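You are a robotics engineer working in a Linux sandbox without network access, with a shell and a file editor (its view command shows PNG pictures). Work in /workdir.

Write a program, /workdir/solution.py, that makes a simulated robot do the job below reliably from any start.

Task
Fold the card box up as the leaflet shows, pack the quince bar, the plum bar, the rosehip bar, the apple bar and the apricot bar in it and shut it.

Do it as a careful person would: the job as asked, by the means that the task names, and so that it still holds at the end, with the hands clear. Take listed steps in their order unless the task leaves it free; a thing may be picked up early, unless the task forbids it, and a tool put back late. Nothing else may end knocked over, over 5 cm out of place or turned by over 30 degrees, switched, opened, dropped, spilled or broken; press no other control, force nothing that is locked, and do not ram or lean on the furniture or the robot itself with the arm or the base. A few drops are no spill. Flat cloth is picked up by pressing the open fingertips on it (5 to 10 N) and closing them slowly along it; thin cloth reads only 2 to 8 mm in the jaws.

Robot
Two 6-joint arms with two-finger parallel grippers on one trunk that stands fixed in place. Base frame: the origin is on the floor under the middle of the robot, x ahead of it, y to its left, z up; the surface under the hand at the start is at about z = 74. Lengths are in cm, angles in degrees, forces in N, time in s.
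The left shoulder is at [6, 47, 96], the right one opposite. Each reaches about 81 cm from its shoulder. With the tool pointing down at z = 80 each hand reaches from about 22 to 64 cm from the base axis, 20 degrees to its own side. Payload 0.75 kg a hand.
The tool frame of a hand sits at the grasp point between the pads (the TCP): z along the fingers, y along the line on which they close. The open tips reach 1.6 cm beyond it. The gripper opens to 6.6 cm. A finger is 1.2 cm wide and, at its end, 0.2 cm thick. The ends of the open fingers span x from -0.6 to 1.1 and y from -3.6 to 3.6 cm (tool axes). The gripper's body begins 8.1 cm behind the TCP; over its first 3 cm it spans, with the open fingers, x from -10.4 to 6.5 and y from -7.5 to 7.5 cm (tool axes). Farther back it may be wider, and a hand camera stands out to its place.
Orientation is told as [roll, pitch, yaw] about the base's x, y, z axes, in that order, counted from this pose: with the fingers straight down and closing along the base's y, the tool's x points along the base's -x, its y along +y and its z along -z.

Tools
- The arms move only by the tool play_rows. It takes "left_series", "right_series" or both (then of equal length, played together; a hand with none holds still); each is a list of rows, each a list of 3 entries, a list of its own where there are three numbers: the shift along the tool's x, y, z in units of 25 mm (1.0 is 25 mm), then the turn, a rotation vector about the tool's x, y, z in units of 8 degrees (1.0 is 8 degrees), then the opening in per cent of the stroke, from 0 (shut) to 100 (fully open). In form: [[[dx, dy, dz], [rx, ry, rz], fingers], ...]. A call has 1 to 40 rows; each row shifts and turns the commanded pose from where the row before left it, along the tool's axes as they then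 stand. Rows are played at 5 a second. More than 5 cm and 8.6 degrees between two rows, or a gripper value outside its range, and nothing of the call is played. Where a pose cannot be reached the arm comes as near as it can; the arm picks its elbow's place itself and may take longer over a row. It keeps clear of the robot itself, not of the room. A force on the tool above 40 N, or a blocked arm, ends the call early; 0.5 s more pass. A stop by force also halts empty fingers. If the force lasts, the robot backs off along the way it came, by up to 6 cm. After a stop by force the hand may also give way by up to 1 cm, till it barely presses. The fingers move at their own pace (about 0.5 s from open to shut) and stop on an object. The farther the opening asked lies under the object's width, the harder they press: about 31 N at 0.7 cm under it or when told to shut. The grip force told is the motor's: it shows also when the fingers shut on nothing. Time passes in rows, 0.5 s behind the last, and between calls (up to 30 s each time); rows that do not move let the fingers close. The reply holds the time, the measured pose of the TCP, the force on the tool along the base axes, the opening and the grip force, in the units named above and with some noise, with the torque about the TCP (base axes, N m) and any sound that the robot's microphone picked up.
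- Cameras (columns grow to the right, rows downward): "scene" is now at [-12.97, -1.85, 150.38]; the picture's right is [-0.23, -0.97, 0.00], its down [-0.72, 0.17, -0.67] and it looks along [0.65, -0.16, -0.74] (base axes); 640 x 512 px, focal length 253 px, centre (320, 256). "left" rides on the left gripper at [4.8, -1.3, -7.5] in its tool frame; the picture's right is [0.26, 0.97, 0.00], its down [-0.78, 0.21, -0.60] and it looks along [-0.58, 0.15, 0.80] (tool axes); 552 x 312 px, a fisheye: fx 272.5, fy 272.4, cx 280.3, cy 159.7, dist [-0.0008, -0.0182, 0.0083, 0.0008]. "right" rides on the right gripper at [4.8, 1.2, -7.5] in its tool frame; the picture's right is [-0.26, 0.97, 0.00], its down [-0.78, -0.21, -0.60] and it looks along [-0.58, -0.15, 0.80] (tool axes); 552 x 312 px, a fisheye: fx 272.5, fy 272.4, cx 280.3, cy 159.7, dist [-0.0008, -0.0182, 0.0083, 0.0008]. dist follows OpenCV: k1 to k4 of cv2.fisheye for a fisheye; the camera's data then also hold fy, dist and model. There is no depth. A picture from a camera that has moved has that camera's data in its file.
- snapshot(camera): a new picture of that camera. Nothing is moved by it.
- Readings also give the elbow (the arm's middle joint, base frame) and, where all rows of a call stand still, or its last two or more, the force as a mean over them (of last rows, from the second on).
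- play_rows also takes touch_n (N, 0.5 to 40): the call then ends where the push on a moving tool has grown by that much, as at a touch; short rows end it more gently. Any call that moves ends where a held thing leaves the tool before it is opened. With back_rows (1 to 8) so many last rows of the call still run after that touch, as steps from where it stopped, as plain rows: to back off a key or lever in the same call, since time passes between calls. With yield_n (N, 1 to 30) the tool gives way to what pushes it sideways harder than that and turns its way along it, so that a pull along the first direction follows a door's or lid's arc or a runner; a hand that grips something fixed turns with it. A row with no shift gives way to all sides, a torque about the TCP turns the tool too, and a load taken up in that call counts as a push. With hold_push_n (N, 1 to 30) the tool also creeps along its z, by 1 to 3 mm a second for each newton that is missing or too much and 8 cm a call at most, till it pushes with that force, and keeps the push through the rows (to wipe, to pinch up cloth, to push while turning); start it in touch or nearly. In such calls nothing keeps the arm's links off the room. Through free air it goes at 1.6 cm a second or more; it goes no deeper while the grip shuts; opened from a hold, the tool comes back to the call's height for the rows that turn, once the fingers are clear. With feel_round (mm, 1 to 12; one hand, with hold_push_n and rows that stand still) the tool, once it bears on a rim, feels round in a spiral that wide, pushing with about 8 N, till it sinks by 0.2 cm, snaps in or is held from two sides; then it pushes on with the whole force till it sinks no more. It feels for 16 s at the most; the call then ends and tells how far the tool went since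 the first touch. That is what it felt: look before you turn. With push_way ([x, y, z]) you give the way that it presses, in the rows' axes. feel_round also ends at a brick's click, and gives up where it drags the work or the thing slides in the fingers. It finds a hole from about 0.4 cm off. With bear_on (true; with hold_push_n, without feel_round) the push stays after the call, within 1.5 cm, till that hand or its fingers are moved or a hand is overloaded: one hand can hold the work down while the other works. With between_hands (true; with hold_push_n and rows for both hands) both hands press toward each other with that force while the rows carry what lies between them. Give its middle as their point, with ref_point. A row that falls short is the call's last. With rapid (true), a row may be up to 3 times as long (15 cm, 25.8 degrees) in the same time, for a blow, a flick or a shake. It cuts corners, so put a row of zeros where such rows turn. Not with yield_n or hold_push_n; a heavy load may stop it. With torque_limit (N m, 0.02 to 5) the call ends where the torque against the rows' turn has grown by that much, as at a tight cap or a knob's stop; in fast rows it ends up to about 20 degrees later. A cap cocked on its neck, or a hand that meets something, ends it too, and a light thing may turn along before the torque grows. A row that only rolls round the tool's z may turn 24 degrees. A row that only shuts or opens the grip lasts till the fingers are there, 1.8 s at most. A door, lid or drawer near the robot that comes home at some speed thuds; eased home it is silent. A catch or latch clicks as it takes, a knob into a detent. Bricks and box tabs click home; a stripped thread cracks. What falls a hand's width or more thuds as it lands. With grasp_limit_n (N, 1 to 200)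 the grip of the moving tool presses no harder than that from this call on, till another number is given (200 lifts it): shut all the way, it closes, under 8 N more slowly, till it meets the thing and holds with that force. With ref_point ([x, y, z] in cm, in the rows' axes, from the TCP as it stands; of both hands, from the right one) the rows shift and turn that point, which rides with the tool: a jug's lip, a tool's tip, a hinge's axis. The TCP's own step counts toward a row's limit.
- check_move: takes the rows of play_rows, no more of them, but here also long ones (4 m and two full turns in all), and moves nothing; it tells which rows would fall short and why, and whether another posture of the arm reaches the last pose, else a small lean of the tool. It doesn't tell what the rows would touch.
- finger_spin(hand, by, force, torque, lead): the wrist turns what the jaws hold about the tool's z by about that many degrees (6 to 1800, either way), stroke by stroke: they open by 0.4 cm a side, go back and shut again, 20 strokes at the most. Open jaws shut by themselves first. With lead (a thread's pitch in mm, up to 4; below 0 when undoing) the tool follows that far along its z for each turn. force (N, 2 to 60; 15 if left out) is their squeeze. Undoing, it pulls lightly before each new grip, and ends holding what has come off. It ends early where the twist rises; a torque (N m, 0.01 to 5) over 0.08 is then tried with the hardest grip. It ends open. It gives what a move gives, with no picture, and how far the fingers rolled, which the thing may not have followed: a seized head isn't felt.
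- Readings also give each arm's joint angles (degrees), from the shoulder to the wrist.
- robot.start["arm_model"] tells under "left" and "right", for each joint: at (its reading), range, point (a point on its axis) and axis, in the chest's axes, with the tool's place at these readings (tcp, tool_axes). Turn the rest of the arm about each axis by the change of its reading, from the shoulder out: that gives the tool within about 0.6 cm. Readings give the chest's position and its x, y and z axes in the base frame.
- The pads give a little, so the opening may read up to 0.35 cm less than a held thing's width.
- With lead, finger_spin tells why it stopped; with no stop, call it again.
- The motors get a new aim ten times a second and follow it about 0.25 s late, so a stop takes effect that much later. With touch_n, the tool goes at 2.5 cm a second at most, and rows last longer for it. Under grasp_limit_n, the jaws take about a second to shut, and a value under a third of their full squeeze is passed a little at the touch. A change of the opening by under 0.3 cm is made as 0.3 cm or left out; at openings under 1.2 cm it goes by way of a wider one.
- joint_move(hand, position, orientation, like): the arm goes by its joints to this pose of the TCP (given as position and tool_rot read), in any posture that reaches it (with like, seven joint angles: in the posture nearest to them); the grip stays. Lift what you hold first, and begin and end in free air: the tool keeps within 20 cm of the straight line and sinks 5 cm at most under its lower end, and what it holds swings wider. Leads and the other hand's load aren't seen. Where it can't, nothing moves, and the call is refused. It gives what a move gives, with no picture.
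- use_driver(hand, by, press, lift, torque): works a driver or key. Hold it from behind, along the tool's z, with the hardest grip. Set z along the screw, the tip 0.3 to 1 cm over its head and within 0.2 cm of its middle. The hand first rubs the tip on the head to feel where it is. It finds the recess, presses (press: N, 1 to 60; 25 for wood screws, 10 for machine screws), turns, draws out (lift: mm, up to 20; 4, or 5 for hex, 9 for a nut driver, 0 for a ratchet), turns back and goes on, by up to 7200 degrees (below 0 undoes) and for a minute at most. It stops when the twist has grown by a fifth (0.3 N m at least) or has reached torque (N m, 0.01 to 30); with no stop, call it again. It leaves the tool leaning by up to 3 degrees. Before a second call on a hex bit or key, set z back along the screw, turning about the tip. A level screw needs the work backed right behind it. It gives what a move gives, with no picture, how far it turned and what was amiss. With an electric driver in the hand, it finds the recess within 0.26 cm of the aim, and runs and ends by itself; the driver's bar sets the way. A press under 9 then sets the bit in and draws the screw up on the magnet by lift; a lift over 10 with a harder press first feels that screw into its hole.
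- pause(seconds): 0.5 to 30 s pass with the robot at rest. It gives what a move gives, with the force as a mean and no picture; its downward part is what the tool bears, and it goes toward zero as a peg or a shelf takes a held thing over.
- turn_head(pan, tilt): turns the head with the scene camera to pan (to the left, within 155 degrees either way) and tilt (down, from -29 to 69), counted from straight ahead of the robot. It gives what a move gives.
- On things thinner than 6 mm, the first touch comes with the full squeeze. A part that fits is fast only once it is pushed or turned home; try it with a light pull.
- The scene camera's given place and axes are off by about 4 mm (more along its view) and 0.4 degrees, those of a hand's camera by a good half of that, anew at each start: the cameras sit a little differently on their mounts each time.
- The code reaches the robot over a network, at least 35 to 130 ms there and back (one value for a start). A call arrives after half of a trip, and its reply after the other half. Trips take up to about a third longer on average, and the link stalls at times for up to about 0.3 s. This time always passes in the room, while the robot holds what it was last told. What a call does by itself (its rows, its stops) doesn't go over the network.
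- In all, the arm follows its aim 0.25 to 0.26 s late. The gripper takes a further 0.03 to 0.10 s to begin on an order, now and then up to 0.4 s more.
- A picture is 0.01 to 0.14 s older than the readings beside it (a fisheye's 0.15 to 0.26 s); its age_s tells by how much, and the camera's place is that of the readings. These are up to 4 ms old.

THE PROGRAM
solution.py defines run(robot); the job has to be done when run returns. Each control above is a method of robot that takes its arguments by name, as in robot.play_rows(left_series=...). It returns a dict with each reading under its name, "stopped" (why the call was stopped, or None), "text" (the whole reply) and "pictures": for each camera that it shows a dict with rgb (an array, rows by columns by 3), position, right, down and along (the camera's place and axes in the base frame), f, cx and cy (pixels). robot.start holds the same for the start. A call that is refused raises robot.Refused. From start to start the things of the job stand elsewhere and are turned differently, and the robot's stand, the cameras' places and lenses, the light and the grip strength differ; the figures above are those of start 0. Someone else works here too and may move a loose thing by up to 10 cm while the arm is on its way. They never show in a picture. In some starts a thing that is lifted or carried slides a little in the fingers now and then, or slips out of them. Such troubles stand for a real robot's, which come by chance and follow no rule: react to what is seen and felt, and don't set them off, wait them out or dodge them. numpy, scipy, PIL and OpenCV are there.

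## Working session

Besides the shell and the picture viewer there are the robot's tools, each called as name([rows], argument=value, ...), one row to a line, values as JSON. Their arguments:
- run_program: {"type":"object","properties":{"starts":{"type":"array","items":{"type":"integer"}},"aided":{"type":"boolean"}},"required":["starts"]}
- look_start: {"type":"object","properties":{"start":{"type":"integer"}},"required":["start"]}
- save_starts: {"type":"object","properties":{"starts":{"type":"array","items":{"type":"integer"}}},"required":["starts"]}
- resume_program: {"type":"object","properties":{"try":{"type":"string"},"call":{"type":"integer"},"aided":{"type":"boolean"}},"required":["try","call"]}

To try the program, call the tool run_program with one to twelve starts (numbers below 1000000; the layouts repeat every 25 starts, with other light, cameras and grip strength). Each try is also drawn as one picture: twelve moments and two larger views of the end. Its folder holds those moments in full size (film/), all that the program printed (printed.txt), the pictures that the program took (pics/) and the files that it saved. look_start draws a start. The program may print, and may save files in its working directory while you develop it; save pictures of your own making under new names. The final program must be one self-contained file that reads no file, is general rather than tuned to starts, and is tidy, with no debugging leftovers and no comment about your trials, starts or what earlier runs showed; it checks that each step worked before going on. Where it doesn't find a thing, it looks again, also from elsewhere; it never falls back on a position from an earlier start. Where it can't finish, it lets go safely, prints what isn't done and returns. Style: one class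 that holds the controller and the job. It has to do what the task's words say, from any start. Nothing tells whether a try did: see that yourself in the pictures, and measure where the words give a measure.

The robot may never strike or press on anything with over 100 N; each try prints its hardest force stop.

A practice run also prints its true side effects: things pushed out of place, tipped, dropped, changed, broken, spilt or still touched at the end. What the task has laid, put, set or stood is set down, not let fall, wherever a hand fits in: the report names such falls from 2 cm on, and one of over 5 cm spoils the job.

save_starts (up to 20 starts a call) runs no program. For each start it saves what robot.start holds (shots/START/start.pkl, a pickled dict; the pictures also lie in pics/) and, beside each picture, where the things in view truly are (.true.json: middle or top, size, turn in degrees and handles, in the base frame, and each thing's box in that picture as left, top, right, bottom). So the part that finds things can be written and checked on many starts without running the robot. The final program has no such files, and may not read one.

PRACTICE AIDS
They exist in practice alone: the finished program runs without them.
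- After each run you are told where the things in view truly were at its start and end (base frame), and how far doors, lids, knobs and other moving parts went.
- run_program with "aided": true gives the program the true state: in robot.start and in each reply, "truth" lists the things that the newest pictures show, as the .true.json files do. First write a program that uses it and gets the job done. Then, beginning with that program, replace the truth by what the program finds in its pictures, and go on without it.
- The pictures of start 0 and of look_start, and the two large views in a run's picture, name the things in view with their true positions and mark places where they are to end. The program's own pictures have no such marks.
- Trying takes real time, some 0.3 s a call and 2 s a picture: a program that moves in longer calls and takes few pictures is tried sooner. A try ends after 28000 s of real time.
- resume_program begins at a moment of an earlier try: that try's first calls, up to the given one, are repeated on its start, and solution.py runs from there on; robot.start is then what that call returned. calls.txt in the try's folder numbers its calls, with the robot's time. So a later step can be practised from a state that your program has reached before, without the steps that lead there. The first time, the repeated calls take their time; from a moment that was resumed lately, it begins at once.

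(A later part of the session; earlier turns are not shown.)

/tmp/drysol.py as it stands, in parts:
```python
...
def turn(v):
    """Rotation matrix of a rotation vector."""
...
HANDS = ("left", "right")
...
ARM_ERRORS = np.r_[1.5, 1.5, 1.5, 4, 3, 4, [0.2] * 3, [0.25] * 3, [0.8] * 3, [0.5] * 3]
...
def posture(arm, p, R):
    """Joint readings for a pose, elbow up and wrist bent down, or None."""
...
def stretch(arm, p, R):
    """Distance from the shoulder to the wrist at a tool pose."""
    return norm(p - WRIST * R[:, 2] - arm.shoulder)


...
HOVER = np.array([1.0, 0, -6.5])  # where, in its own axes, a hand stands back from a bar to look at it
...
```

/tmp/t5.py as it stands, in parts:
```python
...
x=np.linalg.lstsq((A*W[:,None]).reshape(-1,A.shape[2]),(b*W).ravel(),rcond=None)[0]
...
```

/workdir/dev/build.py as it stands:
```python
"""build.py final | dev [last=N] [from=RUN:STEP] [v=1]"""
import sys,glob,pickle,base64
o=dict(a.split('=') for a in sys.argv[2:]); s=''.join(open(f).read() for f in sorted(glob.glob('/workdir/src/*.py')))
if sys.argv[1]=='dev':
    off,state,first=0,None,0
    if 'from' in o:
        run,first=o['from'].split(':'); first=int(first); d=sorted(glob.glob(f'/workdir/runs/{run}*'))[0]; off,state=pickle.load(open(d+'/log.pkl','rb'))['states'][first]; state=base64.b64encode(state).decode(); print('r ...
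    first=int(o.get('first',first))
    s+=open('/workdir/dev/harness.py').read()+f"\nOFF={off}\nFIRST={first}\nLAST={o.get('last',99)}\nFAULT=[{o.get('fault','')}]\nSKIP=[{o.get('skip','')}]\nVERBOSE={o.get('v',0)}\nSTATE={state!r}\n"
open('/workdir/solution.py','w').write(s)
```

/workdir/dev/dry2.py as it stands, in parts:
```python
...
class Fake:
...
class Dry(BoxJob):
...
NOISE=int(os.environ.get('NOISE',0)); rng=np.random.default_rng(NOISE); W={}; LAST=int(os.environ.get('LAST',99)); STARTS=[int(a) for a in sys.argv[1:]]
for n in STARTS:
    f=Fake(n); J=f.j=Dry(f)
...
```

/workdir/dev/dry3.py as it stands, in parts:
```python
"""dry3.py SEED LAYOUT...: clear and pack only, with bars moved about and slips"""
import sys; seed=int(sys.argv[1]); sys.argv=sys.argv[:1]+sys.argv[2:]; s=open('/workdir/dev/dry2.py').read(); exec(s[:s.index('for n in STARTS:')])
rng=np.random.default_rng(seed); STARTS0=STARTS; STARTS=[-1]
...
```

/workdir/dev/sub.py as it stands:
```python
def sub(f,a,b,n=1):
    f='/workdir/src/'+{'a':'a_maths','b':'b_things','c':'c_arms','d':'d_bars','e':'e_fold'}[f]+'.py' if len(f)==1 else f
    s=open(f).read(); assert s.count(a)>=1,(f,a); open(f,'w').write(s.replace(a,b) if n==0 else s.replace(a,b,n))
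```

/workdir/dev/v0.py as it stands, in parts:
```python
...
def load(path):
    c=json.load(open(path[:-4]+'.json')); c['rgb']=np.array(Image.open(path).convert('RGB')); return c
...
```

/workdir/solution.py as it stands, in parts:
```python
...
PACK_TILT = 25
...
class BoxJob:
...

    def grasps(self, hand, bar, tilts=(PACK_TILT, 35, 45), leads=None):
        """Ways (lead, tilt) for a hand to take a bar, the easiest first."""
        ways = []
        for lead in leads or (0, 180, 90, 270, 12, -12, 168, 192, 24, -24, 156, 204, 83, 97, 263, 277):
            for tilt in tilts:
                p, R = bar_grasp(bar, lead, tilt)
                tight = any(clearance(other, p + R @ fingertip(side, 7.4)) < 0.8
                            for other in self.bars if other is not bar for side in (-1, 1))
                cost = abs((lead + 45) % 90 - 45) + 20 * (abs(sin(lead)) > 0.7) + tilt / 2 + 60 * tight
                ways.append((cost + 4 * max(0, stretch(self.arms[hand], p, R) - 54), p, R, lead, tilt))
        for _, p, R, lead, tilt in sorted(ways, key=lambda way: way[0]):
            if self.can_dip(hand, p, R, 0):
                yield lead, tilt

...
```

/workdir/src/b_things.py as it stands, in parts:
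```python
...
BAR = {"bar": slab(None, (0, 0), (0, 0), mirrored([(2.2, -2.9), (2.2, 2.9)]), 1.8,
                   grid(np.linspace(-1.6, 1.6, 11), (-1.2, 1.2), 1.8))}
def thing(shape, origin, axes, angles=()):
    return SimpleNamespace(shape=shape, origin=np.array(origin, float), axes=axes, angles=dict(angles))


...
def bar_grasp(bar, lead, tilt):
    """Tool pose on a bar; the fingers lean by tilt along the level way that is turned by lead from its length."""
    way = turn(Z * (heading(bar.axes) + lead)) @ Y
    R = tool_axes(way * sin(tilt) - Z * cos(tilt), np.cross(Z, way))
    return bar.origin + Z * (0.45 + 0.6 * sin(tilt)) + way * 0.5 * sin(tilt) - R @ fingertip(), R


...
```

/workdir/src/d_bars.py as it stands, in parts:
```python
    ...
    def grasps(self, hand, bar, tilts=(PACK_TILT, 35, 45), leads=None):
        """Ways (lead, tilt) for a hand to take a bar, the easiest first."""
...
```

```bash
cd /workdir; cat src/e_fold.py
```

```text
    # ------------------------------------------------------------------ holding the box

    def wedge_pose(self, beyond, height, width=STROKE):
        """The left hand's pose with its lower fingertip this far beyond the inner wall's free edge."""
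        R = tool_axes(self.box.axes @ (-Y * cos(42) - Z * sin(42)), -Z)
        return at(self.box, 1, 18.25 + beyond, height) - R @ fingertip(1, width), R

    def draw_near(self):
        """Drag the blank under a fingertip till the left hand reaches its front edge; after a miss, square it up."""
        for skew in (10 if self.retrying else 28, 28, 28, 28, 28, 28):
            edge, square = at(self.box, 0, 18.25, 0), abs(heading(self.box.axes)) < skew
            if square and self.reaches("left", *self.wedge_pose(1.5, 6), 56) and edge[0] > 32 and edge[1] > -12:
                return
            goal = thing(BOX, (38, -19, TABLE), turn(-3 * Z))

            def outcome(spot):
                it = self.box
                for left in range(8, 0, -1):
                    arm, step = it.axes @ (spot + 8.5 * Y), (at(goal, spot) - at(it, spot)) / left
                    spin = turn(np.degrees(np.cross(arm, step)) / (arm @ arm + 14.5 ** 2))
                    it = thing(BOX, *swung((it.origin + step, it.axes), at(it, spot) + step, spin))
                return abs(heading(it.axes) + 3)

            spots = [spot for spot in grid((-5, 0, 5), np.arange(-21, 8, 3.5), 0) if not -15 < spot[1] < -8.5]
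            spots = [spot for spot in spots if all(self.reaches("right", point, self.outward("right", point), 55)
                                                   for point in (at(self.box, spot), at(goal, spot)))]
            self.check(spots, "the blank is out of reach")
            spot = min(spots, key=outcome)
            a, b = at(self.box, spot + 0.3 * Z), at(goal, spot + 0.3 * Z)
            self.press("right", a, self.outward("right", a), 0, 10)
            R = self.outward("right", b)
            push = -10 * Z + 4 * unit(b - a)
            self.move(0.8, right=[(*self.aim("right"), 0, push), (b - R @ fingertip(), R, 0, push)])
            self.shift("right", 8 * Z)
            self.rest("right")
            self.see_box()
        self.check(False, "the blank could not be drawn within reach")

    def take_inner_wall(self):
        """While the right hand holds the floor down, the left gets a finger under the front edge and pinches it."""
        self.see_box()
        self.draw_near()
        self.press("right", at(self.box, 1, 0, 0.3), self.outward("right", self.box.origin), 0, 15)
        self.fly(left=(*self.wedge_pose(1.5, 6), 100))
        self.box = thing(BOX, *self.sighted("left"), self.box.angles)
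        v = self.box.axes @ Y

        def stop(beyond, height, ahead=0, down=0):
            return (*self.wedge_pose(beyond, height), 100, -ahead * v - down * Z)

        self.move(left=[stop(1.2, 0.8)])
        self.move(0.25, left=[stop(1, 0.2, 0, 2), stop(0, 0.2, 2, 2), stop(0, 0.2, 7, 1)])
        self.move(0.25, left=[stop(0, 0.2, 7), stop(0, 1.2, 7, -1), stop(0.2, 1.2), stop(0.9, 1.2),
                              stop(0.7, 0.2, 0, 3), stop(0, 0.2, 3, 3), stop(-0.7, 0.2, 7, 3)])
        self.move(0.3, left=[stop(-1, 0.3, 5), stop(-3.5, 1.8, 4, -2)])
        self.move(0.4, left=[(*self.wedge_pose(-3.5, 1.8, 0.3), 0)])
        self.grip("left", 0, grasp_limit_n=200)
        self.shift("right", 8 * Z)
        self.rest("right")
        self.check(self.width("left") > 0.1, "the left hand did not get hold of the blank")
        self.box.angles.update(HANDLE_BENDS)
        self.handle = self.aim("left")

    def sighted(self, hand):
        """The box's pose as a hand's own camera sees it."""
        self.wait(0.6)
        seen = fit([self.look(hand)], self.box, (0.3, 0.3, 0, 0, 0, 0.5), dict.fromkeys(CREASES, 3), (10, 6, 4, 3, 2))
        self.check(len(seen.matched) > 15, "the box is not where it was")
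        return seen.origin, seen.axes

    def take_front_wall(self):
        """The left hand pinches the locked front wall from above."""
        self.see_box()
        R = tool_axes(self.box.axes @ (X * sin(15) - Z * cos(15)), self.box.axes @ Y)
        p = at(self.box, 0, 9.33, 1.5) - R @ fingertip()
        self.fly(left=(p + 6 * Z, R, 55))
        self.move(left=[(p, R)])
        self.grip("left", 0, grasp_limit_n=200)
        self.check(0.5 < self.width("left") < 1.3, "the left hand did not get hold of the front wall")
        self.handle = p, R

    def place(self, x, y, yaw):
        """The left hand takes the box, unless it has it, and brings it to this place; gives the view of it."""
        for _ in range(4):
            if not self.handle:
                self.take_front_wall() if self.box.angles.get("inner wall", 0) > 80 else self.take_inner_wall()
            goal, (p, R) = np.array([x, y, TABLE]), self.handle
            p1, R1 = swung((p + goal - self.box.origin, R), goal, turn(Z * yaw) @ self.box.axes.T)
            self.move(1.5, 4, left=[(p + Z, R), (p1 + Z, R1), (p1, R1)])
            self.handle, self.box = (p1, R1), thing(BOX, goal, turn(Z * yaw), self.box.angles)
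            view = self.see_box()
            if self.width("left") < 0.1:
                self.let_go("left")
            elif norm(self.box.origin - goal) < 1.3 and abs(heading(self.box.axes) - yaw) < 3.5:
                return view
        self.check(False, "the box could not be put in place")

    # ------------------------------------------------------------------ folding

    def pinch_upright(self, tipped, plate, crease, out, lean, flip):
        """The left hand tips the box; the right pinches a plate that sticks out and stands it up as the box sinks."""
        self.move(left=[tipped(t)[0] for t in (0.2, 0.5, 1)])
        R, t = frames(self.see_tipped(tipped(1)[1]))[BOX[plate].parent]
        parent = thing(BOX, t, R)
        now = max(0, self.box.angles.get(plate, 0))
        start, (along, face) = max(38, now), (turn(BOX[plate].axis * now) @ way for way in (out, Z))
        p, R = pinch_pose(parent, crease + 0.7 * face, out, start, DEEP_PINCH, lean, flip, 5)
        ahead = p + parent.axes @ (4.5 * along + 1.5 * face)
        self.fly(right=(ahead - 3 * R[:, 2] + 2 * Z, R, 75))
        self.move(1, right=[(ahead, R), (p, R)])
        self.move(0.5, right=[(*pinch_pose(parent, crease, out, start, DEEP_PINCH, lean, flip, 1.5), 23)])
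        self.grip("right", 0, grasp_limit_n=200)
        self.check(self.width("right") > 0.1, f"the right hand did not get hold of the {plate}")
        parts = np.linspace(0, 1, 12)[1:]
        self.move(3, 8, left=[tipped(1 - t)[0] for t in parts],
                  right=[pinch_pose(tipped(1 - t)[1], crease + 0.2 * Z, out, start + (90 - start) * t,
                                    DEEP_PINCH, lean, flip) for t in parts])

    def shift_pinch(self, name, held):
        """A deeply pinched plate is given a first set, so that it stays up while the fingers move toward its edge."""
        self.move(right=[held(fold, DEEP_PINCH) for fold in range(95, 116, 5)])
        self.wait(3)
        self.move(3, 7, right=[held(fold, DEEP_PINCH) for fold in (108, 101, 94, 88)])
        self.grip("right", 22)
        self.move(right=[held(88)])
        self.grip("right", 0)
        self.check(self.width("right") > 0.1, f"the {name} slipped from the fingers")

    def tipping(self, pivot, axis, angle):
        """For a part of the way, the left hand's pose and the box, as they tip about a line on the table."""
        def tipped(part):
            swing = at(self.box, pivot, 0), turn(self.box.axes @ axis * angle * part)
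            box = thing(BOX, *swung((self.box.origin, self.box.axes), *swing), self.box.angles)
            return swung(self.handle, *swing), box
        return tipped

    def fold_side(self, name, place, flip):
        """Card springs back to three fifths of its fold, so a side is taken far beyond upright and held there."""
        self.place(*place)
        box, (p, R), out = self.box, self.handle, np.cross(Z, BOX[name].axis)
        crease, straight = BOX[name].crease - 2 * Y, turn(box.axes @ X * -24) @ R
        tip = swung((p + R @ fingertip(), R), at(box, 0, 9.67, 0.15), turn(box.axes @ X * -16))[0]
        rolling = self.tipping(-out[:2] * (13.25 if out[0] < 0 else 11.5), BOX[name].axis, 26)

        def tipped(part):
            it, ease = rolling(part)[1], 1 - (1 - part) ** 2
            it.angles.update({crease: angle * (1 - ease) + 3 * ease for crease, angle in HANDLE_BENDS.items()})
            it.angles["front wall"] = 13
            axes = turn(turn_of(straight @ R.T) * ease) @ R
            held = (p + R @ fingertip()) * (1 - ease) + tip * ease - axes @ fingertip()
            roll = it.axes @ box.axes.T
            return (it.origin + roll @ (held - box.origin) + 0.3 * ease * Z, roll @ axes), it

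        def held(fold, reach=2.7, width=0.3):
            return pinch_pose(box, crease, out, fold, reach, -8, flip, width)

        def fork(fold, force):
            face, axes = box.axes @ (Z * cos(fold) - out * sin(fold)), held(136)[1]
            p, R = held(fold)
            return p + R @ fingertip(-flip, 0.3) - axes @ fingertip(-flip, 1.45), axes, 22, face * force

        self.pinch_upright(tipped, name, crease, out, -8, flip)
        self.shift_pinch(name, held)
        self.move(right=[held(fold) for fold in np.linspace(88, 136, 11)[1:]])
        self.grip("right", 22)
        self.move(0.3, right=[fork(139, 4), fork(154, 5)])
        self.grip("right", 22, fork(154, 5)[3] - 2 * Z)
        self.wait(8)
        self.move(3, 7, right=[fork(136, 2)] + [held(fold, width=1.45) for fold in np.linspace(136, 84, 8)[1:]])
        self.grip("right", 40)
        self.shift("right", 6 * Z)
        end = name.split()[0]
        self.box.angles.update({name: 78, end + " front ear": -13, end + " back ear": -8})

    def fold(self, name, least, method, *details):
        """Fold a plate by one of these methods, and see that it stays folded by at least this much."""
        if not (self.retrying and self.see_fold(name) >= least):
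            method(name, *details)
            self.rest("right")
            self.check(self.see_fold(name) >= least, f"the {name} did not stay folded")

    def fold_ear(self, name, place, flip):
        """The right hand pinches an ear from above and twists it in; a front ear is lifted over the wall top first."""
        self.place(*place)
        box, side, end = self.box, BOX[name].parent, np.sign(BOX[name].crease[1])
        out = np.cross(Z, BOX[side].axis)
        up, face = out * cos(87) + Z * sin(87), Z * cos(87) - out * sin(87)

        def held(it, fold, above=0):
            along = end * Y * cos(fold) + face * sin(fold)
            R = it.axes @ tool_axes(-up, np.cross(along, up) * flip)
            return at(it, BOX[side].crease + end * 9.33 * Y + 2.2 * up + 3.7 * along + above * Z) - R @ fingertip(), R

        def lifted(part, fold):
            it, (p, R) = self.tipping((0, -9.66), X, 15)(part)[1], self.handle
            start = np.array(list(HANDLE_BENDS.values()))
            bends = start * (1 - part) + np.array([-5, 3, 5]) * part
            axes = turn(box.axes @ X * (15 * part + sum(bends - start))) @ R
            rise = at(it, 9.67 * Y + wall_chain(*bends[:2])) - at(box, 9.67 * Y + wall_chain(*start[:2]))
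            tip = p + R @ fingertip() + rise
            return (tip - axes @ fingertip(), axes, 0, -6 * part * Z), (*held(it, fold), 0, 6 * part * Z)

        first, over = box.angles[name], max(30, box.angles[name])
        self.fly(right=(*held(box, first, 6), 55))
        self.move(1.5, right=[held(box, first)])
        self.grip("right", 0)
        self.check(self.width("right") > 0.1, f"the right hand did not get hold of the {name}")
        if end > 0:
            for parts, folds in ((np.linspace(0, 1, 9)[1:], [first] * 8), ([1] * 7, np.linspace(first, over, 8)[1:]),
                                 (np.interp(range(21), (4, 16), (1, 0)), np.linspace(over, 152, 22)[1:])):
                left, right = zip(*map(lifted, parts, folds))
                self.move(3, 8, left=left, right=right)
        else:
            self.move(right=[held(box, fold) for fold in np.linspace(first, 152, 27)[1:]])
        self.check(self.width("right") > 0.1, f"the {name} slipped from the fingers")
        self.wait(7)
        self.move(3, 8, right=[held(box, fold) for fold in np.linspace(152, 88, 11)[1:]])
        self.grip("right", 22)
        self.shift("right", 6 * Z)
        self.box.angles.update({name: 88, side: 86})

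    def raise_front_wall(self):
        """The left hand bends the front wall up till a fingertip fits under it, and lets go."""
        (p, R), start, way = self.handle, np.array(list(HANDLE_BENDS.values())), []
        for t in np.linspace(0, 1, 10)[1:]:
            bends = start * (1 - t) + np.array([70, 7, 7]) * t
            axes = turn(self.box.axes @ X * sum(bends - start)) @ R
            tip = p + R @ fingertip() + self.box.axes @ (wall_chain(*bends[:2]) - wall_chain(*start[:2]))
            way.append((tip - axes @ fingertip(), axes))
        self.move(left=way)
        self.wait(4)
        self.move(2, 8, left=way[-2:3:-1])
        self.grip("left", 30)
        self.handle = None
        self.shift("left", -5.5 * self.aim("left")[1][:, 2])

    def fold_front_wall(self):
        """With the floor held down, the left hand ploughs the inner wall over the ears and clicks its tabs home."""
        curled = self.box.angles["front wall"] > 30
        if curled:
            self.see_box([dict(zip(HANDLE_BENDS, (front, 50, 40))) for front in range(40, 91, 10)])
        else:
            self.place(37, -8, -5)
            self.clicks = 0
        box, v = self.box, self.box.axes @ Y
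        self.press("right", at(box, 0, -2.5, 0.3), tool_axes(v * sin(30) - Z * cos(30), box.axes @ X), 100, 20)

        def finger(y, z, lean, width, side=-1):
            R = tool_axes(-v * sin(lean) - Z * cos(lean), v * cos(lean) - Z * sin(lean))
            return at(box, 0, y, z) - R @ fingertip(side, width), R, width / STROKE * 100

        def rising(radius, a):
            lean = np.interp(a, (50, 85, 115), (45, 28, 15))
            return (*finger(9.67 + radius * cos(a), 0.15 + radius * sin(a), lean, 0), 1.3 * (Z * cos(a) - v * sin(a)))

        def ploughing(a):
            top, push = np.interp(a, (90, 120, 190, 230), (90, 105, 170, 180)), np.array([-sin(a), cos(a)])
            y, z = ((9.67, 4.25) + 0.68 * np.array([cos(top), sin(top)]) + 2.5 * np.array([cos(a), sin(a)])
                    - push * np.interp(a, (90, 180, 270), (0.35, 0.2, 0.15)))
            lean = np.interp(a, (90, 180, 225), (28, 10, 6))
            width = np.interp(a, (90, 140, 180, 205, 225, 250, 270), (0, 3, 5, 4.2, 3.3, 2.1, 1.1))
            load = (v * push[0] * (a < 180) + Z * push[1]) * np.interp(a, (90, 115), (1.5, 4))
            return (*finger(y, z, lean, width), load)

        if curled:
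            self.fly(left=finger(19.5, 9, 45, 0))
            self.move(left=[finger(19.5, 2, 45, 0)] + [rising(5.5, a) for a in range(15, 116, 5)] + [ploughing(180)])
        else:
            self.raise_front_wall()
            self.move(left=[finger(21, 6, 45, 0), finger(19.5, 2, 45, 0), rising(7.3, 15)])
            self.box.angles.update(zip(HANDLE_BENDS, (50, 50, 40)))
            self.move(left=[rising(np.interp(a, (50, 85), (7.2, 7)), a) for a in np.linspace(20, 85, 10)])
        for a in range(180 if curled else 90, 270, 30):
            self.move(left=[ploughing(b) for b in np.linspace(a, a + 30, 6)[1:]])
        self.grip("left", 40)
        self.move(0.5, left=[(*finger(9.85, 1.1, 0, 2.6, 1), -2 * Z)])
        self.grip("left", 0, -3 * v)
        for lean in (9, -3) * 6:
            self.move(1, 3, left=[(*finger(9.85, 1.1, lean, 1.3, 1)[:2], 0, -3 * v)])
            if self.clicks >= 2 and lean < 0:
                break
        self.grip("left", 50)
        self.shift("left", 7 * Z)
        self.shift("right", 9 * Z)
        self.rest(*HANDS)
        self.check(self.clicks >= 2, "the front wall's tabs did not click home")
        self.box.angles.update(zip(HANDLE_BENDS, (89, 80, 99)))

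    def fold_lid_part(self, name, place, tipping, lean, flip, most):
        """Fold a wing or the flap over to the angle most while the lid still lies on the table."""
        self.place(*place)
        box, out = self.box, np.cross(Z, BOX[name].axis)
        crease = BOX[name].crease - 23 * Y * abs(out[0])
        self.pinch_upright(self.tipping(tipping[0], BOX[name].axis, tipping[1]), name, crease, out, lean, flip)

        def held(fold, reach=2.0 if most > 125 else DEEP_PINCH):
            return pinch_pose(box, crease, out, fold, reach, lean, flip)

        if most > 125:
            self.shift_pinch(name, held)
        self.move(right=[held(fold) for fold in np.arange(most, 90, -5)[::-1]])
        self.check(self.width("right") > 0.1, f"the {name} slipped from the fingers")
        self.wait(5)
        self.move(3, 7, right=[held(fold) for fold in np.linspace(most, SPRING_BACK * most + 5, 9)[1:]])
        self.grip("right", 30)
        self.shift("right", -4 * self.aim("right")[1][:, 2], 4 * Z)
        self.box.angles[name] = SPRING_BACK * most

    def flatten_flap(self, name):
        """One fingertip stands on the lid while the other draws the flap nearly flat, so that it stays upright."""
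        self.place(36, -4, 10)
        box, v = self.box, self.box.axes @ Y

        def clamp(lean, width, above=0, force=14):
            R = pinch_pose(box, BOX[name].crease, -Y, 90 + lean, 1, 0, 1)[1]
            load = -force * (Z - v * 0.15 * (width < 6))
            return at(box, 0, -28, 0.3 + above) - R @ fingertip(1, width), R, width / STROKE * 100, load

        self.fly(right=clamp(15, 6.4, 6)[:3])
        self.move(1, right=[clamp(15, 6.4, 1, 0), clamp(15, 6.4, 0, 0), clamp(15, 6.4)])
        for lean, width in ((22, 5), (25, 3.7), (20, 2.8), (10, 2.2)):
            self.move(0.3, 2, right=[clamp(lean, width)])
        self.wait(6)
        self.move(0.6, right=[clamp(22, 5), clamp(15, 6.4), clamp(15, 6.4, 6, 0)])
        self.box.angles[name] = 102

    def on_lid(self, angles, u, along, depth):
        """A point this far along the lid from its crease and this deep inside it, and the lid's inner normal."""
        R, t = frames(bent(self.box, angles))["lid"]
        return R @ (u, -13.74 - along, depth) + t, R @ Z

    def raise_lid(self):
        """The right hand's lower finger goes under the lid and swings it up about the back wall's crease."""
        if self.retrying and self.see_lid() >= 35:
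            return self.let_go("left")
        self.place(34.5, -0.5, -5)
        v = self.box.axes @ Y

        def finger(point, elevation):
            R = tool_axes(v * cos(elevation) - Z * sin(elevation), Z)
            return point - R @ fingertip(-1, STROKE), R, 100

        def under(back, lid, along, elevation):
            return finger(self.on_lid({"back wall": back, "lid": lid}, 0, along, -0.3)[0], elevation)

        self.fly(right=finger(at(self.box, 0, -38, 12), 25))
        self.move(left=[self.tipping((0, 9.82), X, -10)(1)[0]], right=[finger(at(self.box, 0, -37, 3.5), 25)])
        self.move(right=[finger(at(self.box, 0, -28.5, 3.5), 25)])
        self.move(1, left=[self.handle], right=[under(18, 5, 14.8, 25)])
        self.move(right=[under(back, 10, np.interp(back, (18, 90), (14.8, 16)), np.interp(back, (30, 90), (25, 45)))
                         for back in np.linspace(18, 90, 17)[1:]] + [under(90, 25, 16, 45)])
        self.wait(6)
        self.move(right=[under(80, 20, 16, 40), under(65, 15, 16, 33), under(48, 10, 16, 25)])
        away = -self.aim("right")[1][:, 2]
        self.shift("right", 7 * away - Z, 2 * away + 7 * Z)
        self.let_go("left")
        self.rest("right")
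        self.box.angles.update(lid_angles(48))
        self.check(self.see_lid() >= 35, "the lid did not stay up")

    def lid_grip(self, opened, u, force=0):
        """The open right hand with one finger behind the lid and the other at u, beside the far wing."""
        roll, elevation = np.interp(opened, (40, 90), (3, 21)), np.interp(opened, (75, 125, 180), (19, 42, 60))
        (tip, face), (across, v, _) = self.on_lid(lid_angles(opened), u, 14, STROKE * sin(roll)), self.box.axes.T
        closing = across * cos(roll) + face * sin(roll)
        z = v * cos(elevation) - Z * sin(elevation)
        R = tool_axes(z - closing * (z @ closing), -closing)
        return tip - R @ fingertip(-1, STROKE), R, 100, -force * across

    def tuck_wings(self):
        """Push the lid over, squeeze its sprung wings between both hands and lead them into the box."""
        self.place(35, -7, -10)
        right = self.lid_grip

        def left(opened, u, force=0):
            across, v, _ = self.box.axes.T
            R = tool_axes(0.57 * across - 0.15 * v - 0.8 * Z, v)
            return self.on_lid(lid_angles(opened), -u - 0.15, 14, 2.35)[0] - R @ fingertip(), R, 0, force * across

        (p, R, *_), (across, v, _) = right(40, 11.5), self.box.axes.T
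        self.fly(right=(p - 7 * R[:, 2] + 2 * across, R, 100))
        self.move(right=[right(opened, 11.5) for opened in np.linspace(40, 119, 15)])
        self.grip("left", 60)
        self.shift("left", 3.3 * Z + v, 0.7 * Z + 6 * v)
        self.handle = None
        self.box.angles.update(lid_angles(119))
        self.see_box()
        p, R, *_ = left(119, 14)
        self.fly(left=(p + 9 * v, R, 0))
        self.move(left=[left(119, 14), left(119, 11.3)], right=[right(119, 11.3)])
        for u, force in ((9.9, 0), (9.7, 2), (9.4, 4), (9, 6), (8.5, 8)):
            self.move(0.25, left=[left(119, u, force)] * 2, right=[right(119, u, force)] * 2)
        box = self.box
        self.see_box()
        squeezed, self.box = norm(self.box.origin - box.origin) < 0.9, box
        way, out = np.linspace(119, 156, 13) if squeezed else [119], 11.5 if squeezed else 13.5
        self.move(left=[left(opened, 8.5, 8) for opened in way], right=[right(opened, 8.5, 8) for opened in way])
        self.move(0.4, left=[left(way[-1], u) for u in (9, out)], right=[right(way[-1], u) for u in (9, out)])
        self.shift("left", 8 * Z)
        self.rest("left")
        self.check(squeezed, "the box slid away from the fingers")

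    def shut_lid(self):
        """With its wings tucked in, the lid is pressed down; their friction holds it."""
        if self.retrying and self.see_lid() >= 150:
            self.fly(right=self.lid_grip(130, 11.5)[:3])
        else:
            self.tuck_wings()
        self.move(right=[self.lid_grip(opened, 11.5) for opened in np.linspace(156, 180, 9)[1:]])
        self.grip("right", 100, -5 * Z)
        self.wait(8)
        self.shift("right", 12 * Z)
        self.rest("right")
        self.box.angles.update(lid_angles(180))
        self.check(self.see_lid() >= 175, "the lid did not stay shut")

    # ------------------------------------------------------------------ the whole job

    def let_go(self, hand):
        """A hand sets down a bar that it still has, opens, draws back and rests."""
        if self.width(hand) > 3.5 and self.arms[hand].grip == 0 and self.reply[hand + "_finger_force"] > 2:
            p, R = self.aim(hand)
            with suppress(RuntimeError):
                self.play({hand: self.trace(hand, [(p + Z * (TABLE + 2 - p[2]), R)], 0.5, 5)}, touch_n=5)
        self.grip(hand, min(100, max(self.arms[hand].grip, (self.width(hand) + 2) / STROKE * 100)))
        p, R = self.aim(hand)
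        with suppress(RuntimeError):
            self.shift(hand, -5 * R[:, 2], 5 * Z)
        self.handle = None if hand == "left" else self.handle
        self.rest(hand)

    def recover(self, keep_box):
        """After a trouble the hands draw back; the left may keep its hold on the box, which it lays down."""
        for hand in HANDS[::-1]:
            for _ in range(3):
                with suppress(RuntimeError, self.robot.Refused):
                    if hand == "left" and self.handle:
                        self.move(left=[self.handle])
                    holding = hand == "left" and self.handle and self.width(hand) > 0.1
                    if not (self.resting(hand) or holding and keep_box):
                        self.let_go(hand)
                    break

    def steps(self):
        fold, side, ear, part = self.fold, self.fold_side, self.fold_ear, self.fold_lid_part
        return [
            ("look at the blank", self.calibrate),
            ("clear the work area", self.clear_work_area),
            ("fold the near side", lambda: fold("near side", 68, side, (39.5, -17, -4), -1)),
            ("fold the far side", lambda: fold("far side", 68, side, (36, -19, -15), 1)),
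            ("fold the far front ear", lambda: fold("far front ear", 75, ear, (35, -21.5, -10), 1)),
            ("fold the far back ear", lambda: fold("far back ear", 75, ear, (35, -21.5, -10), 1)),
            ("fold the near front ear", lambda: fold("near front ear", 75, ear, (41.5, -17, 0), -1)),
            ("fold the near back ear", lambda: fold("near back ear", 75, ear, (41.5, -17, 0), -1)),
            ("lock the front wall", self.fold_front_wall),
            ("fold the near wing", lambda: fold("near wing", 68, part, (36, -4, 10), ((11.9, 0), 20), -10, -1, 127)),
            ("fold the flap", lambda: fold("flap", 65, part, (36, -4, 10), ((0, 9.82), 10), 0, 1, 138)),
            ("crease the flap", lambda: fold("flap", 95, self.flatten_flap)),
            ("fold the far wing", lambda: fold("far wing", 61, part, (40, -4, -18), ((-10.3, 0), 20), -10, 1, 115)),
            ("raise the lid", self.raise_lid),
            ("pack the bars", self.pack),
            ("shut the box", self.shut_lid),
        ]

    def run(self):
        steps = self.steps()
        for done, (text, step) in enumerate(steps):
            for tried in range(TRIES):
                self.retrying = tried > 0
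                try:
                    step()
                    break
                except (RuntimeError, ValueError, self.robot.Refused) as trouble:
                    print(f"Trouble with the step '{text}': {trouble}.")
                    self.recover(keep_box=tried < TRIES - 1)
            else:
                print("Not done: " + ", ".join(text for text, _ in steps[done:]) + ".")
                return
        print("The box is folded, packed and shut.")


def run(robot):
    BoxJob(robot).run()
```

```bash
cd /workdir; python3 - <<'E'
import json
t={}
for c in ('scene','left','right'): t.update({x['name']:x for x in json.load(open(f'shots/13/pics/000_{c}.true.json'))['things']})
for k,v in t.items():
    if 'bar' in k: print(k,v['centre'],v['yaw'])
E
for s in 1 2 3 4 5 6; do timeout 200 python3 dev/dry3.py $s 13 13 13 | cut -c1-220; done
```

```text
quince bar [30.2, 12.1, 74.9] -94.0
plum bar [52.4, 24.4, 74.9] -158.0
rosehip bar [45.9, 14.6, 74.9] -54.0
apple bar [32.7, 23.3, 74.9] -172.0
apricot bar [59.1, -1.7, 74.9] -130.0
13 ok 2s ros:l0/25>41,20 qui:l180/25>39,29 apr:r97/45>32,11 apr:l0/25>31,32 | ros:l0/25>28,-6 moved app:l0/25>35,-7 plu:l0/25>29,2 qui:l0/25>36,1 apr:l0/25>32,-2
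13 ok 2s ros:l0/25>41,20 qui:l180/25>39,29 apr:r97/45>32,11 apr:l0/25>31,32 | ros:l0/25>31,-5 app:l0/25>38,-5 plu:l0/25>31,3 qui:l0/25>38,3 apr:l0/25>34,-1
13 ok 2s ros:l0/25>41,20 qui:l180/25>39,29 apr:r97/45>32,11 apr:l0/25>31,32 | ros:l0/25>30,-5 app:l0/25>37,-6 plu:l0/25>31,3 qui:l0/25>38,2 apr:l0/25>34,-1
13 ok 2s ros:l0/25>41,20 qui:l180/25>39,29 apr:r97/45>32,11 apr:l0/25>31,32 | ros:l0/25>30,-5 app:l0/25>37,-5 plu:l0/25>30,4 qui:l0/25>37,3 apr:l0/25>33,0
13 ok 3s ros:l0/25>41,20 qui:l180/25>31,32 apr:r97/45>32,11 moved apr:l0/25>40,30 | ros:l0/25>30,-5 moved plu:l0/25>37,-6 moved moved apr:l0/25>31,3 qui:l0/25>38,2 app:l-12/25>29,21 moved moved app:l-12/25>29,17 app:l0/2
13 ok 2s moved ros:l12/25>40,17 moved qui:l0/25>41,26 apr:r97/45>32,11 apr:l0/25>31,32 | ros:l0/25>30,-4 app:l0/25>37,-5 plu:l0/25>30,4 moved qui:l0/25>38,3 apr:l0/25>34,0
13 ok 2s ros:l0/25>41,20 qui:l180/25>39,29 apr:r97/45>32,11 apr:l0/25>31,32 | ros:l0/25>30,-5 app:l0/25>37,-5 plu:l0/25>30,3 qui:l0/25>38,3 apr:l0/25>34,0
13 ok 3s ros:l0/25>41,20 qui:l180/25>39,29 apr:r90/45>32,11 apr:l0/25>31,32 | ros:l0/25>30,-5 app:l0/25>37,-5 plu:l0/25>30,4 qui:l0/25>37,3 apr:l0/25>33,0
13 ok 3s ros:l0/25>41,20 moved qui:l180/25>40,28 apr:r97/45>32,11 apr:l0/25>31,32 | moved ros:l0/25>32,-4 moved plu:l0/25>39,-4 qui:l0/25>32,4 apr:l0/25>40,4 app:l-12/25>35,17 app:l0/25>36,0
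13 ok 3s ros:l0/25>41,20 qui:l180/25>39,29 apr:r97/45>32,11 apr:l0/25>31,32 | ros:l0/25>31,-6 app:l0/25>38,-7 plu:l0/25>32,2 qui:l0/25>39,1 apr:l0/25>35,-2
13 ok 3s ros:l0/25>41,20 qui:l180/25>39,29 apr:r97/45>32,11 apr:l0/25>31,32 | ros:l0/25>31,-5 app:l0/25>38,-5 plu:l0/25>32,3 qui:l0/25>39,3 apr:l0/25>35,-1
13 ok 3s ros:l0/25>41,20 qui:l180/25>31,32 apr:r90/45>32,11 apr:l0/25>40,30 | ros:l0/25>31,-5 app:l0/25>38,-5 plu:l0/25>31,3 apr:l0/25>38,3 qui:l0/25>35,-1
13 ok 2s ros:l0/25>41,20 qui:l180/25>39,29 apr:r97/45>32,11 apr:l0/25>31,32 | ros:l0/25>30,-4 app:l0/25>37,-5 plu:l0/25>31,4 qui:l0/25>38,3 apr:l0/25>34,0
13 ok 2s ros:l0/25>41,20 qui:l180/25>31,32 apr:r97/45>32,11 apr:l0/25>41,30 | ros:l0/25>30,-5 app:l0/25>37,-5 plu:l0/25>31,3 apr:l0/25>38,3 qui:l0/25>34,-1
13 ok 2s ros:l0/25>41,20 moved qui:l-12/25>39,29 apr:r90/45>32,11 apr:l0/25>31,32 | ros:l0/25>30,-5 app:l0/25>37,-6 plu:l0/25>31,3 qui:l0/25>38,2 apr:l0/25>34,-1
13 ok 2s ros:l0/25>41,20 qui:l180/25>39,29 apr:r97/45>32,11 apr:l0/25>31,32 | ros:l0/25>29,-6 app:l0/25>36,-7 plu:l0/25>30,2 qui:l0/25>37,1 apr:l0/25>33,-2
13 ok 2s ros:l0/25>41,20 qui:l180/25>39,29 apr:r97/45>32,11 apr:l0/25>31,32 | ros:l0/25>29,-5 app:l0/25>36,-5 plu:l0/25>29,4 qui:l0/25>37,3 moved apr:l0/25>33,-1
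13 ok 2s moved qui:l180/25>40,17 ros:l180/25>41,26 apr:r97/45>32,11 apr:l0/25>31,32 | qui:l0/25>30,-6 app:l0/25>37,-6 plu:l0/25>31,2 ros:l0/25>38,2 apr:l0/25>34,-2
```

```bash
cd /workdir; cat > /tmp/r13.py <<'E'
import sys; sys.argv=sys.argv[:1]; s=open('/workdir/dev/dry2.py').read(); exec(s[:s.index('for n in STARTS:')])
f=Fake(13); J=f.j=Dry(f); J.bars=[]
bar=thing(BAR,(59.1,-1.7,74),turn(Z*-130))
for h in HANDS:
  for lead in (0,180,90,270,12,-12,168,192,24,-24,156,204,83,97,263,277):
    for tilt in (25,35,40,45,50):
        p,R=bar_grasp(bar,lead,tilt); a=J.arms[h]
        st=[stretch(a,p+by,R) for by in (0*Z,5*Z,R@HOVER)]
        if max(st)<59:
            qs=[posture(a,p+by,R) for by in (0*Z,5*Z,R@HOVER)]
            print(h,lead,tilt,np.round(st,1),[None if q is None else np.round(q[3:]) for q in qs])
rng=np.random.default_rng(0)
for tilts in ((25,35,45),(25,35,40,45)):
    bad=0
    for k in range(150):
        for a in J.arms.values(): a.errors[:]=rng.normal(size=18)*ARM_ERRORS
        bad+=not any(next(J.grasps(h,bar,tilts),None) for h in HANDS)
    print(tilts,bad/150)
E
python3 /tmp/r13.py
```

```text
left 0 40 [58.9 58.7 53.8] [None, array([-3., 36.,  5.]), array([-6., 22.,  8.])]
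left 0 45 [57.6 57.3 52.1] [array([-6., 21.,  8.]), array([-5., 26.,  7.]), array([-12.,  12.,  14.])]
left 0 50 [56.5 56.1 50.6] [array([-12.,  12.,  14.]), array([-9., 16., 11.]), array([-50.,   4.,  53.])]
left 12 45 [58.2 57.9 52.9] [array([-28.,  28.,  39.]), array([-25.,  31.,  35.]), array([-43.,  21.,  55.])]
left 12 50 [57.1 56.7 51.5] [array([-44.,  20.,  55.]), array([-38.,  23.,  48.]), array([-70.,  17.,  83.])]
left -12 45 [57.8 57.6 52.4] [array([ 21.,  24., -28.]), array([ 18.,  28., -25.]), array([ 35.,  16., -43.])]
left -12 50 [56.8 56.4 51. ] [array([ 36.,  16., -43.]), array([ 29.,  19., -36.]), array([ 70.,  11., -79.])]
left 24 50 [58.6 58.2 53.7] [None, array([-46.,  36.,  63.]), array([-64.,  31.,  86.])]
left -24 45 [58.9 58.6 53.9] [None, array([ 32.,  37., -46.]), array([ 48.,  28., -66.])]
left -24 50 [57.9 57.5 52.7] [array([ 49.,  28., -64.]), array([ 44.,  30., -58.]), array([ 67.,  25., -85.])]
right 90 35 [58.2 58.1 53.7] [array([ 11.,  37., -18.]), array([ 10.,  41., -17.]), array([ 14.,  30., -23.])]
right 90 40 [56.8 56.7 51.8] [array([ 17.,  27., -24.]), array([ 15.,  31., -22.]), array([ 24.,  21., -32.])]
right 90 45 [55.6 55.3 50.2] [array([ 28.,  18., -36.]), array([ 23.,  22., -30.]), array([ 45.,  13., -54.])]
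right 90 50 [54.5 54.1 48.7] [array([ 53.,  12., -60.]), array([ 39.,  15., -47.]), array([  91.,   10., -100.])]
right 83 35 [58.  57.9 53.4] [array([ 3., 35., -5.]), array([ 3., 40., -5.]), array([ 4., 28., -6.])]
right 83 40 [56.6 56.4 51.5] [array([ 5., 25., -7.]), array([ 4., 29., -6.]), array([ 7., 18., -9.])]
right 83 45 [55.4 55.1 49.8] [array([  9.,  15., -11.]), array([ 7., 20., -9.]), array([ 18.,   8., -20.])]
right 83 50 [54.3 53.8 48.3] [array([ 23.,   7., -25.]), array([ 14.,  11., -16.]), array([-59.,  -3.,  57.])]
right 97 35 [58.6 58.5 54.2] [array([ 18.,  40., -30.]), array([ 16.,  44., -28.]), array([ 22.,  34., -37.])]
right 97 40 [57.3 57.1 52.5] [array([ 26.,  31., -39.]), array([ 23.,  35., -35.]), array([ 34.,  26., -49.])]
right 97 45 [56.1 55.8 50.9] [array([ 39.,  24., -52.]), array([ 33.,  27., -45.]), array([ 53.,  20., -68.])]
right 97 50 [55.1 54.7 49.6] [array([ 59.,  19., -72.]), array([ 50.,  21., -62.]), array([ 81.,  18., -96.])]
(25, 35, 45) 0.06666666666666667
(25, 35, 40, 45) 0.006666666666666667
```

```bash
cd /workdir; python3 - <<'E'
exec(open('dev/sub.py').read())
sub('d','tilts=(PACK_TILT, 35, 45), leads=None','tilts=(PACK_TILT, 35, 40, 45), leads=None')
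E
(timeout 500 python3 dev/dry3.py 7 $(seq 0 24) > /tmp/d1.txt &  timeout 500 python3 dev/dry3.py 8 $(seq 0 24) > /tmp/d2.txt; wait); grep -c ' ok ' /tmp/d1.txt /tmp/d2.txt; grep FAIL /tmp/d1.txt /tmp/d2.txt; grep -o '[lr][-0-9]*/40' /tmp/d1.txt /tmp/d2.txt | sort | uniq -c
python3 dev/build.py final; awk 'length>120{print FILENAME": "FNR}' solution.py; grep -n -B2 'holding the box' solution.py; grep -n -B2 -- '-- bars' solution.py; wc -l solution.py; python3 -m pyflakes solution.py 2>&1 | head; python3 -c "import ast;ast.parse(open('/workdir/solution.py').read())"; grep -n -i 'truth\|open(\|pickle\|print(' solution.py
```

```text
/tmp/d1.txt:25
/tmp/d2.txt:25
      2 /tmp/d1.txt:l0/40
      2 /tmp/d1.txt:l12/40
      3 /tmp/d1.txt:l180/40
      2 /tmp/d1.txt:r180/40
      1 /tmp/d1.txt:r90/40
      1 /tmp/d2.txt:l0/40
      3 /tmp/d2.txt:l180/40
1017-        self.check(False, "not all bars are in the box")
1018-
1019:    # ------------------------------------------------------------------ holding the box
878-        self.check(norm(self.box.origin - blank.origin) < 0.4, "the blank was moved while the hands looked at it")
879-
880:    # ------------------------------------------------------------------ bars
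1501 solution.py
python3.13: No module named pyflakes
1492:                    print(f"Trouble with the step '{text}': {trouble}.")
1495:                print("Not done: " + ", ".join(text for text, _ in steps[done:]) + ".")
1497:        print("The box is folded, packed and shut.")
```

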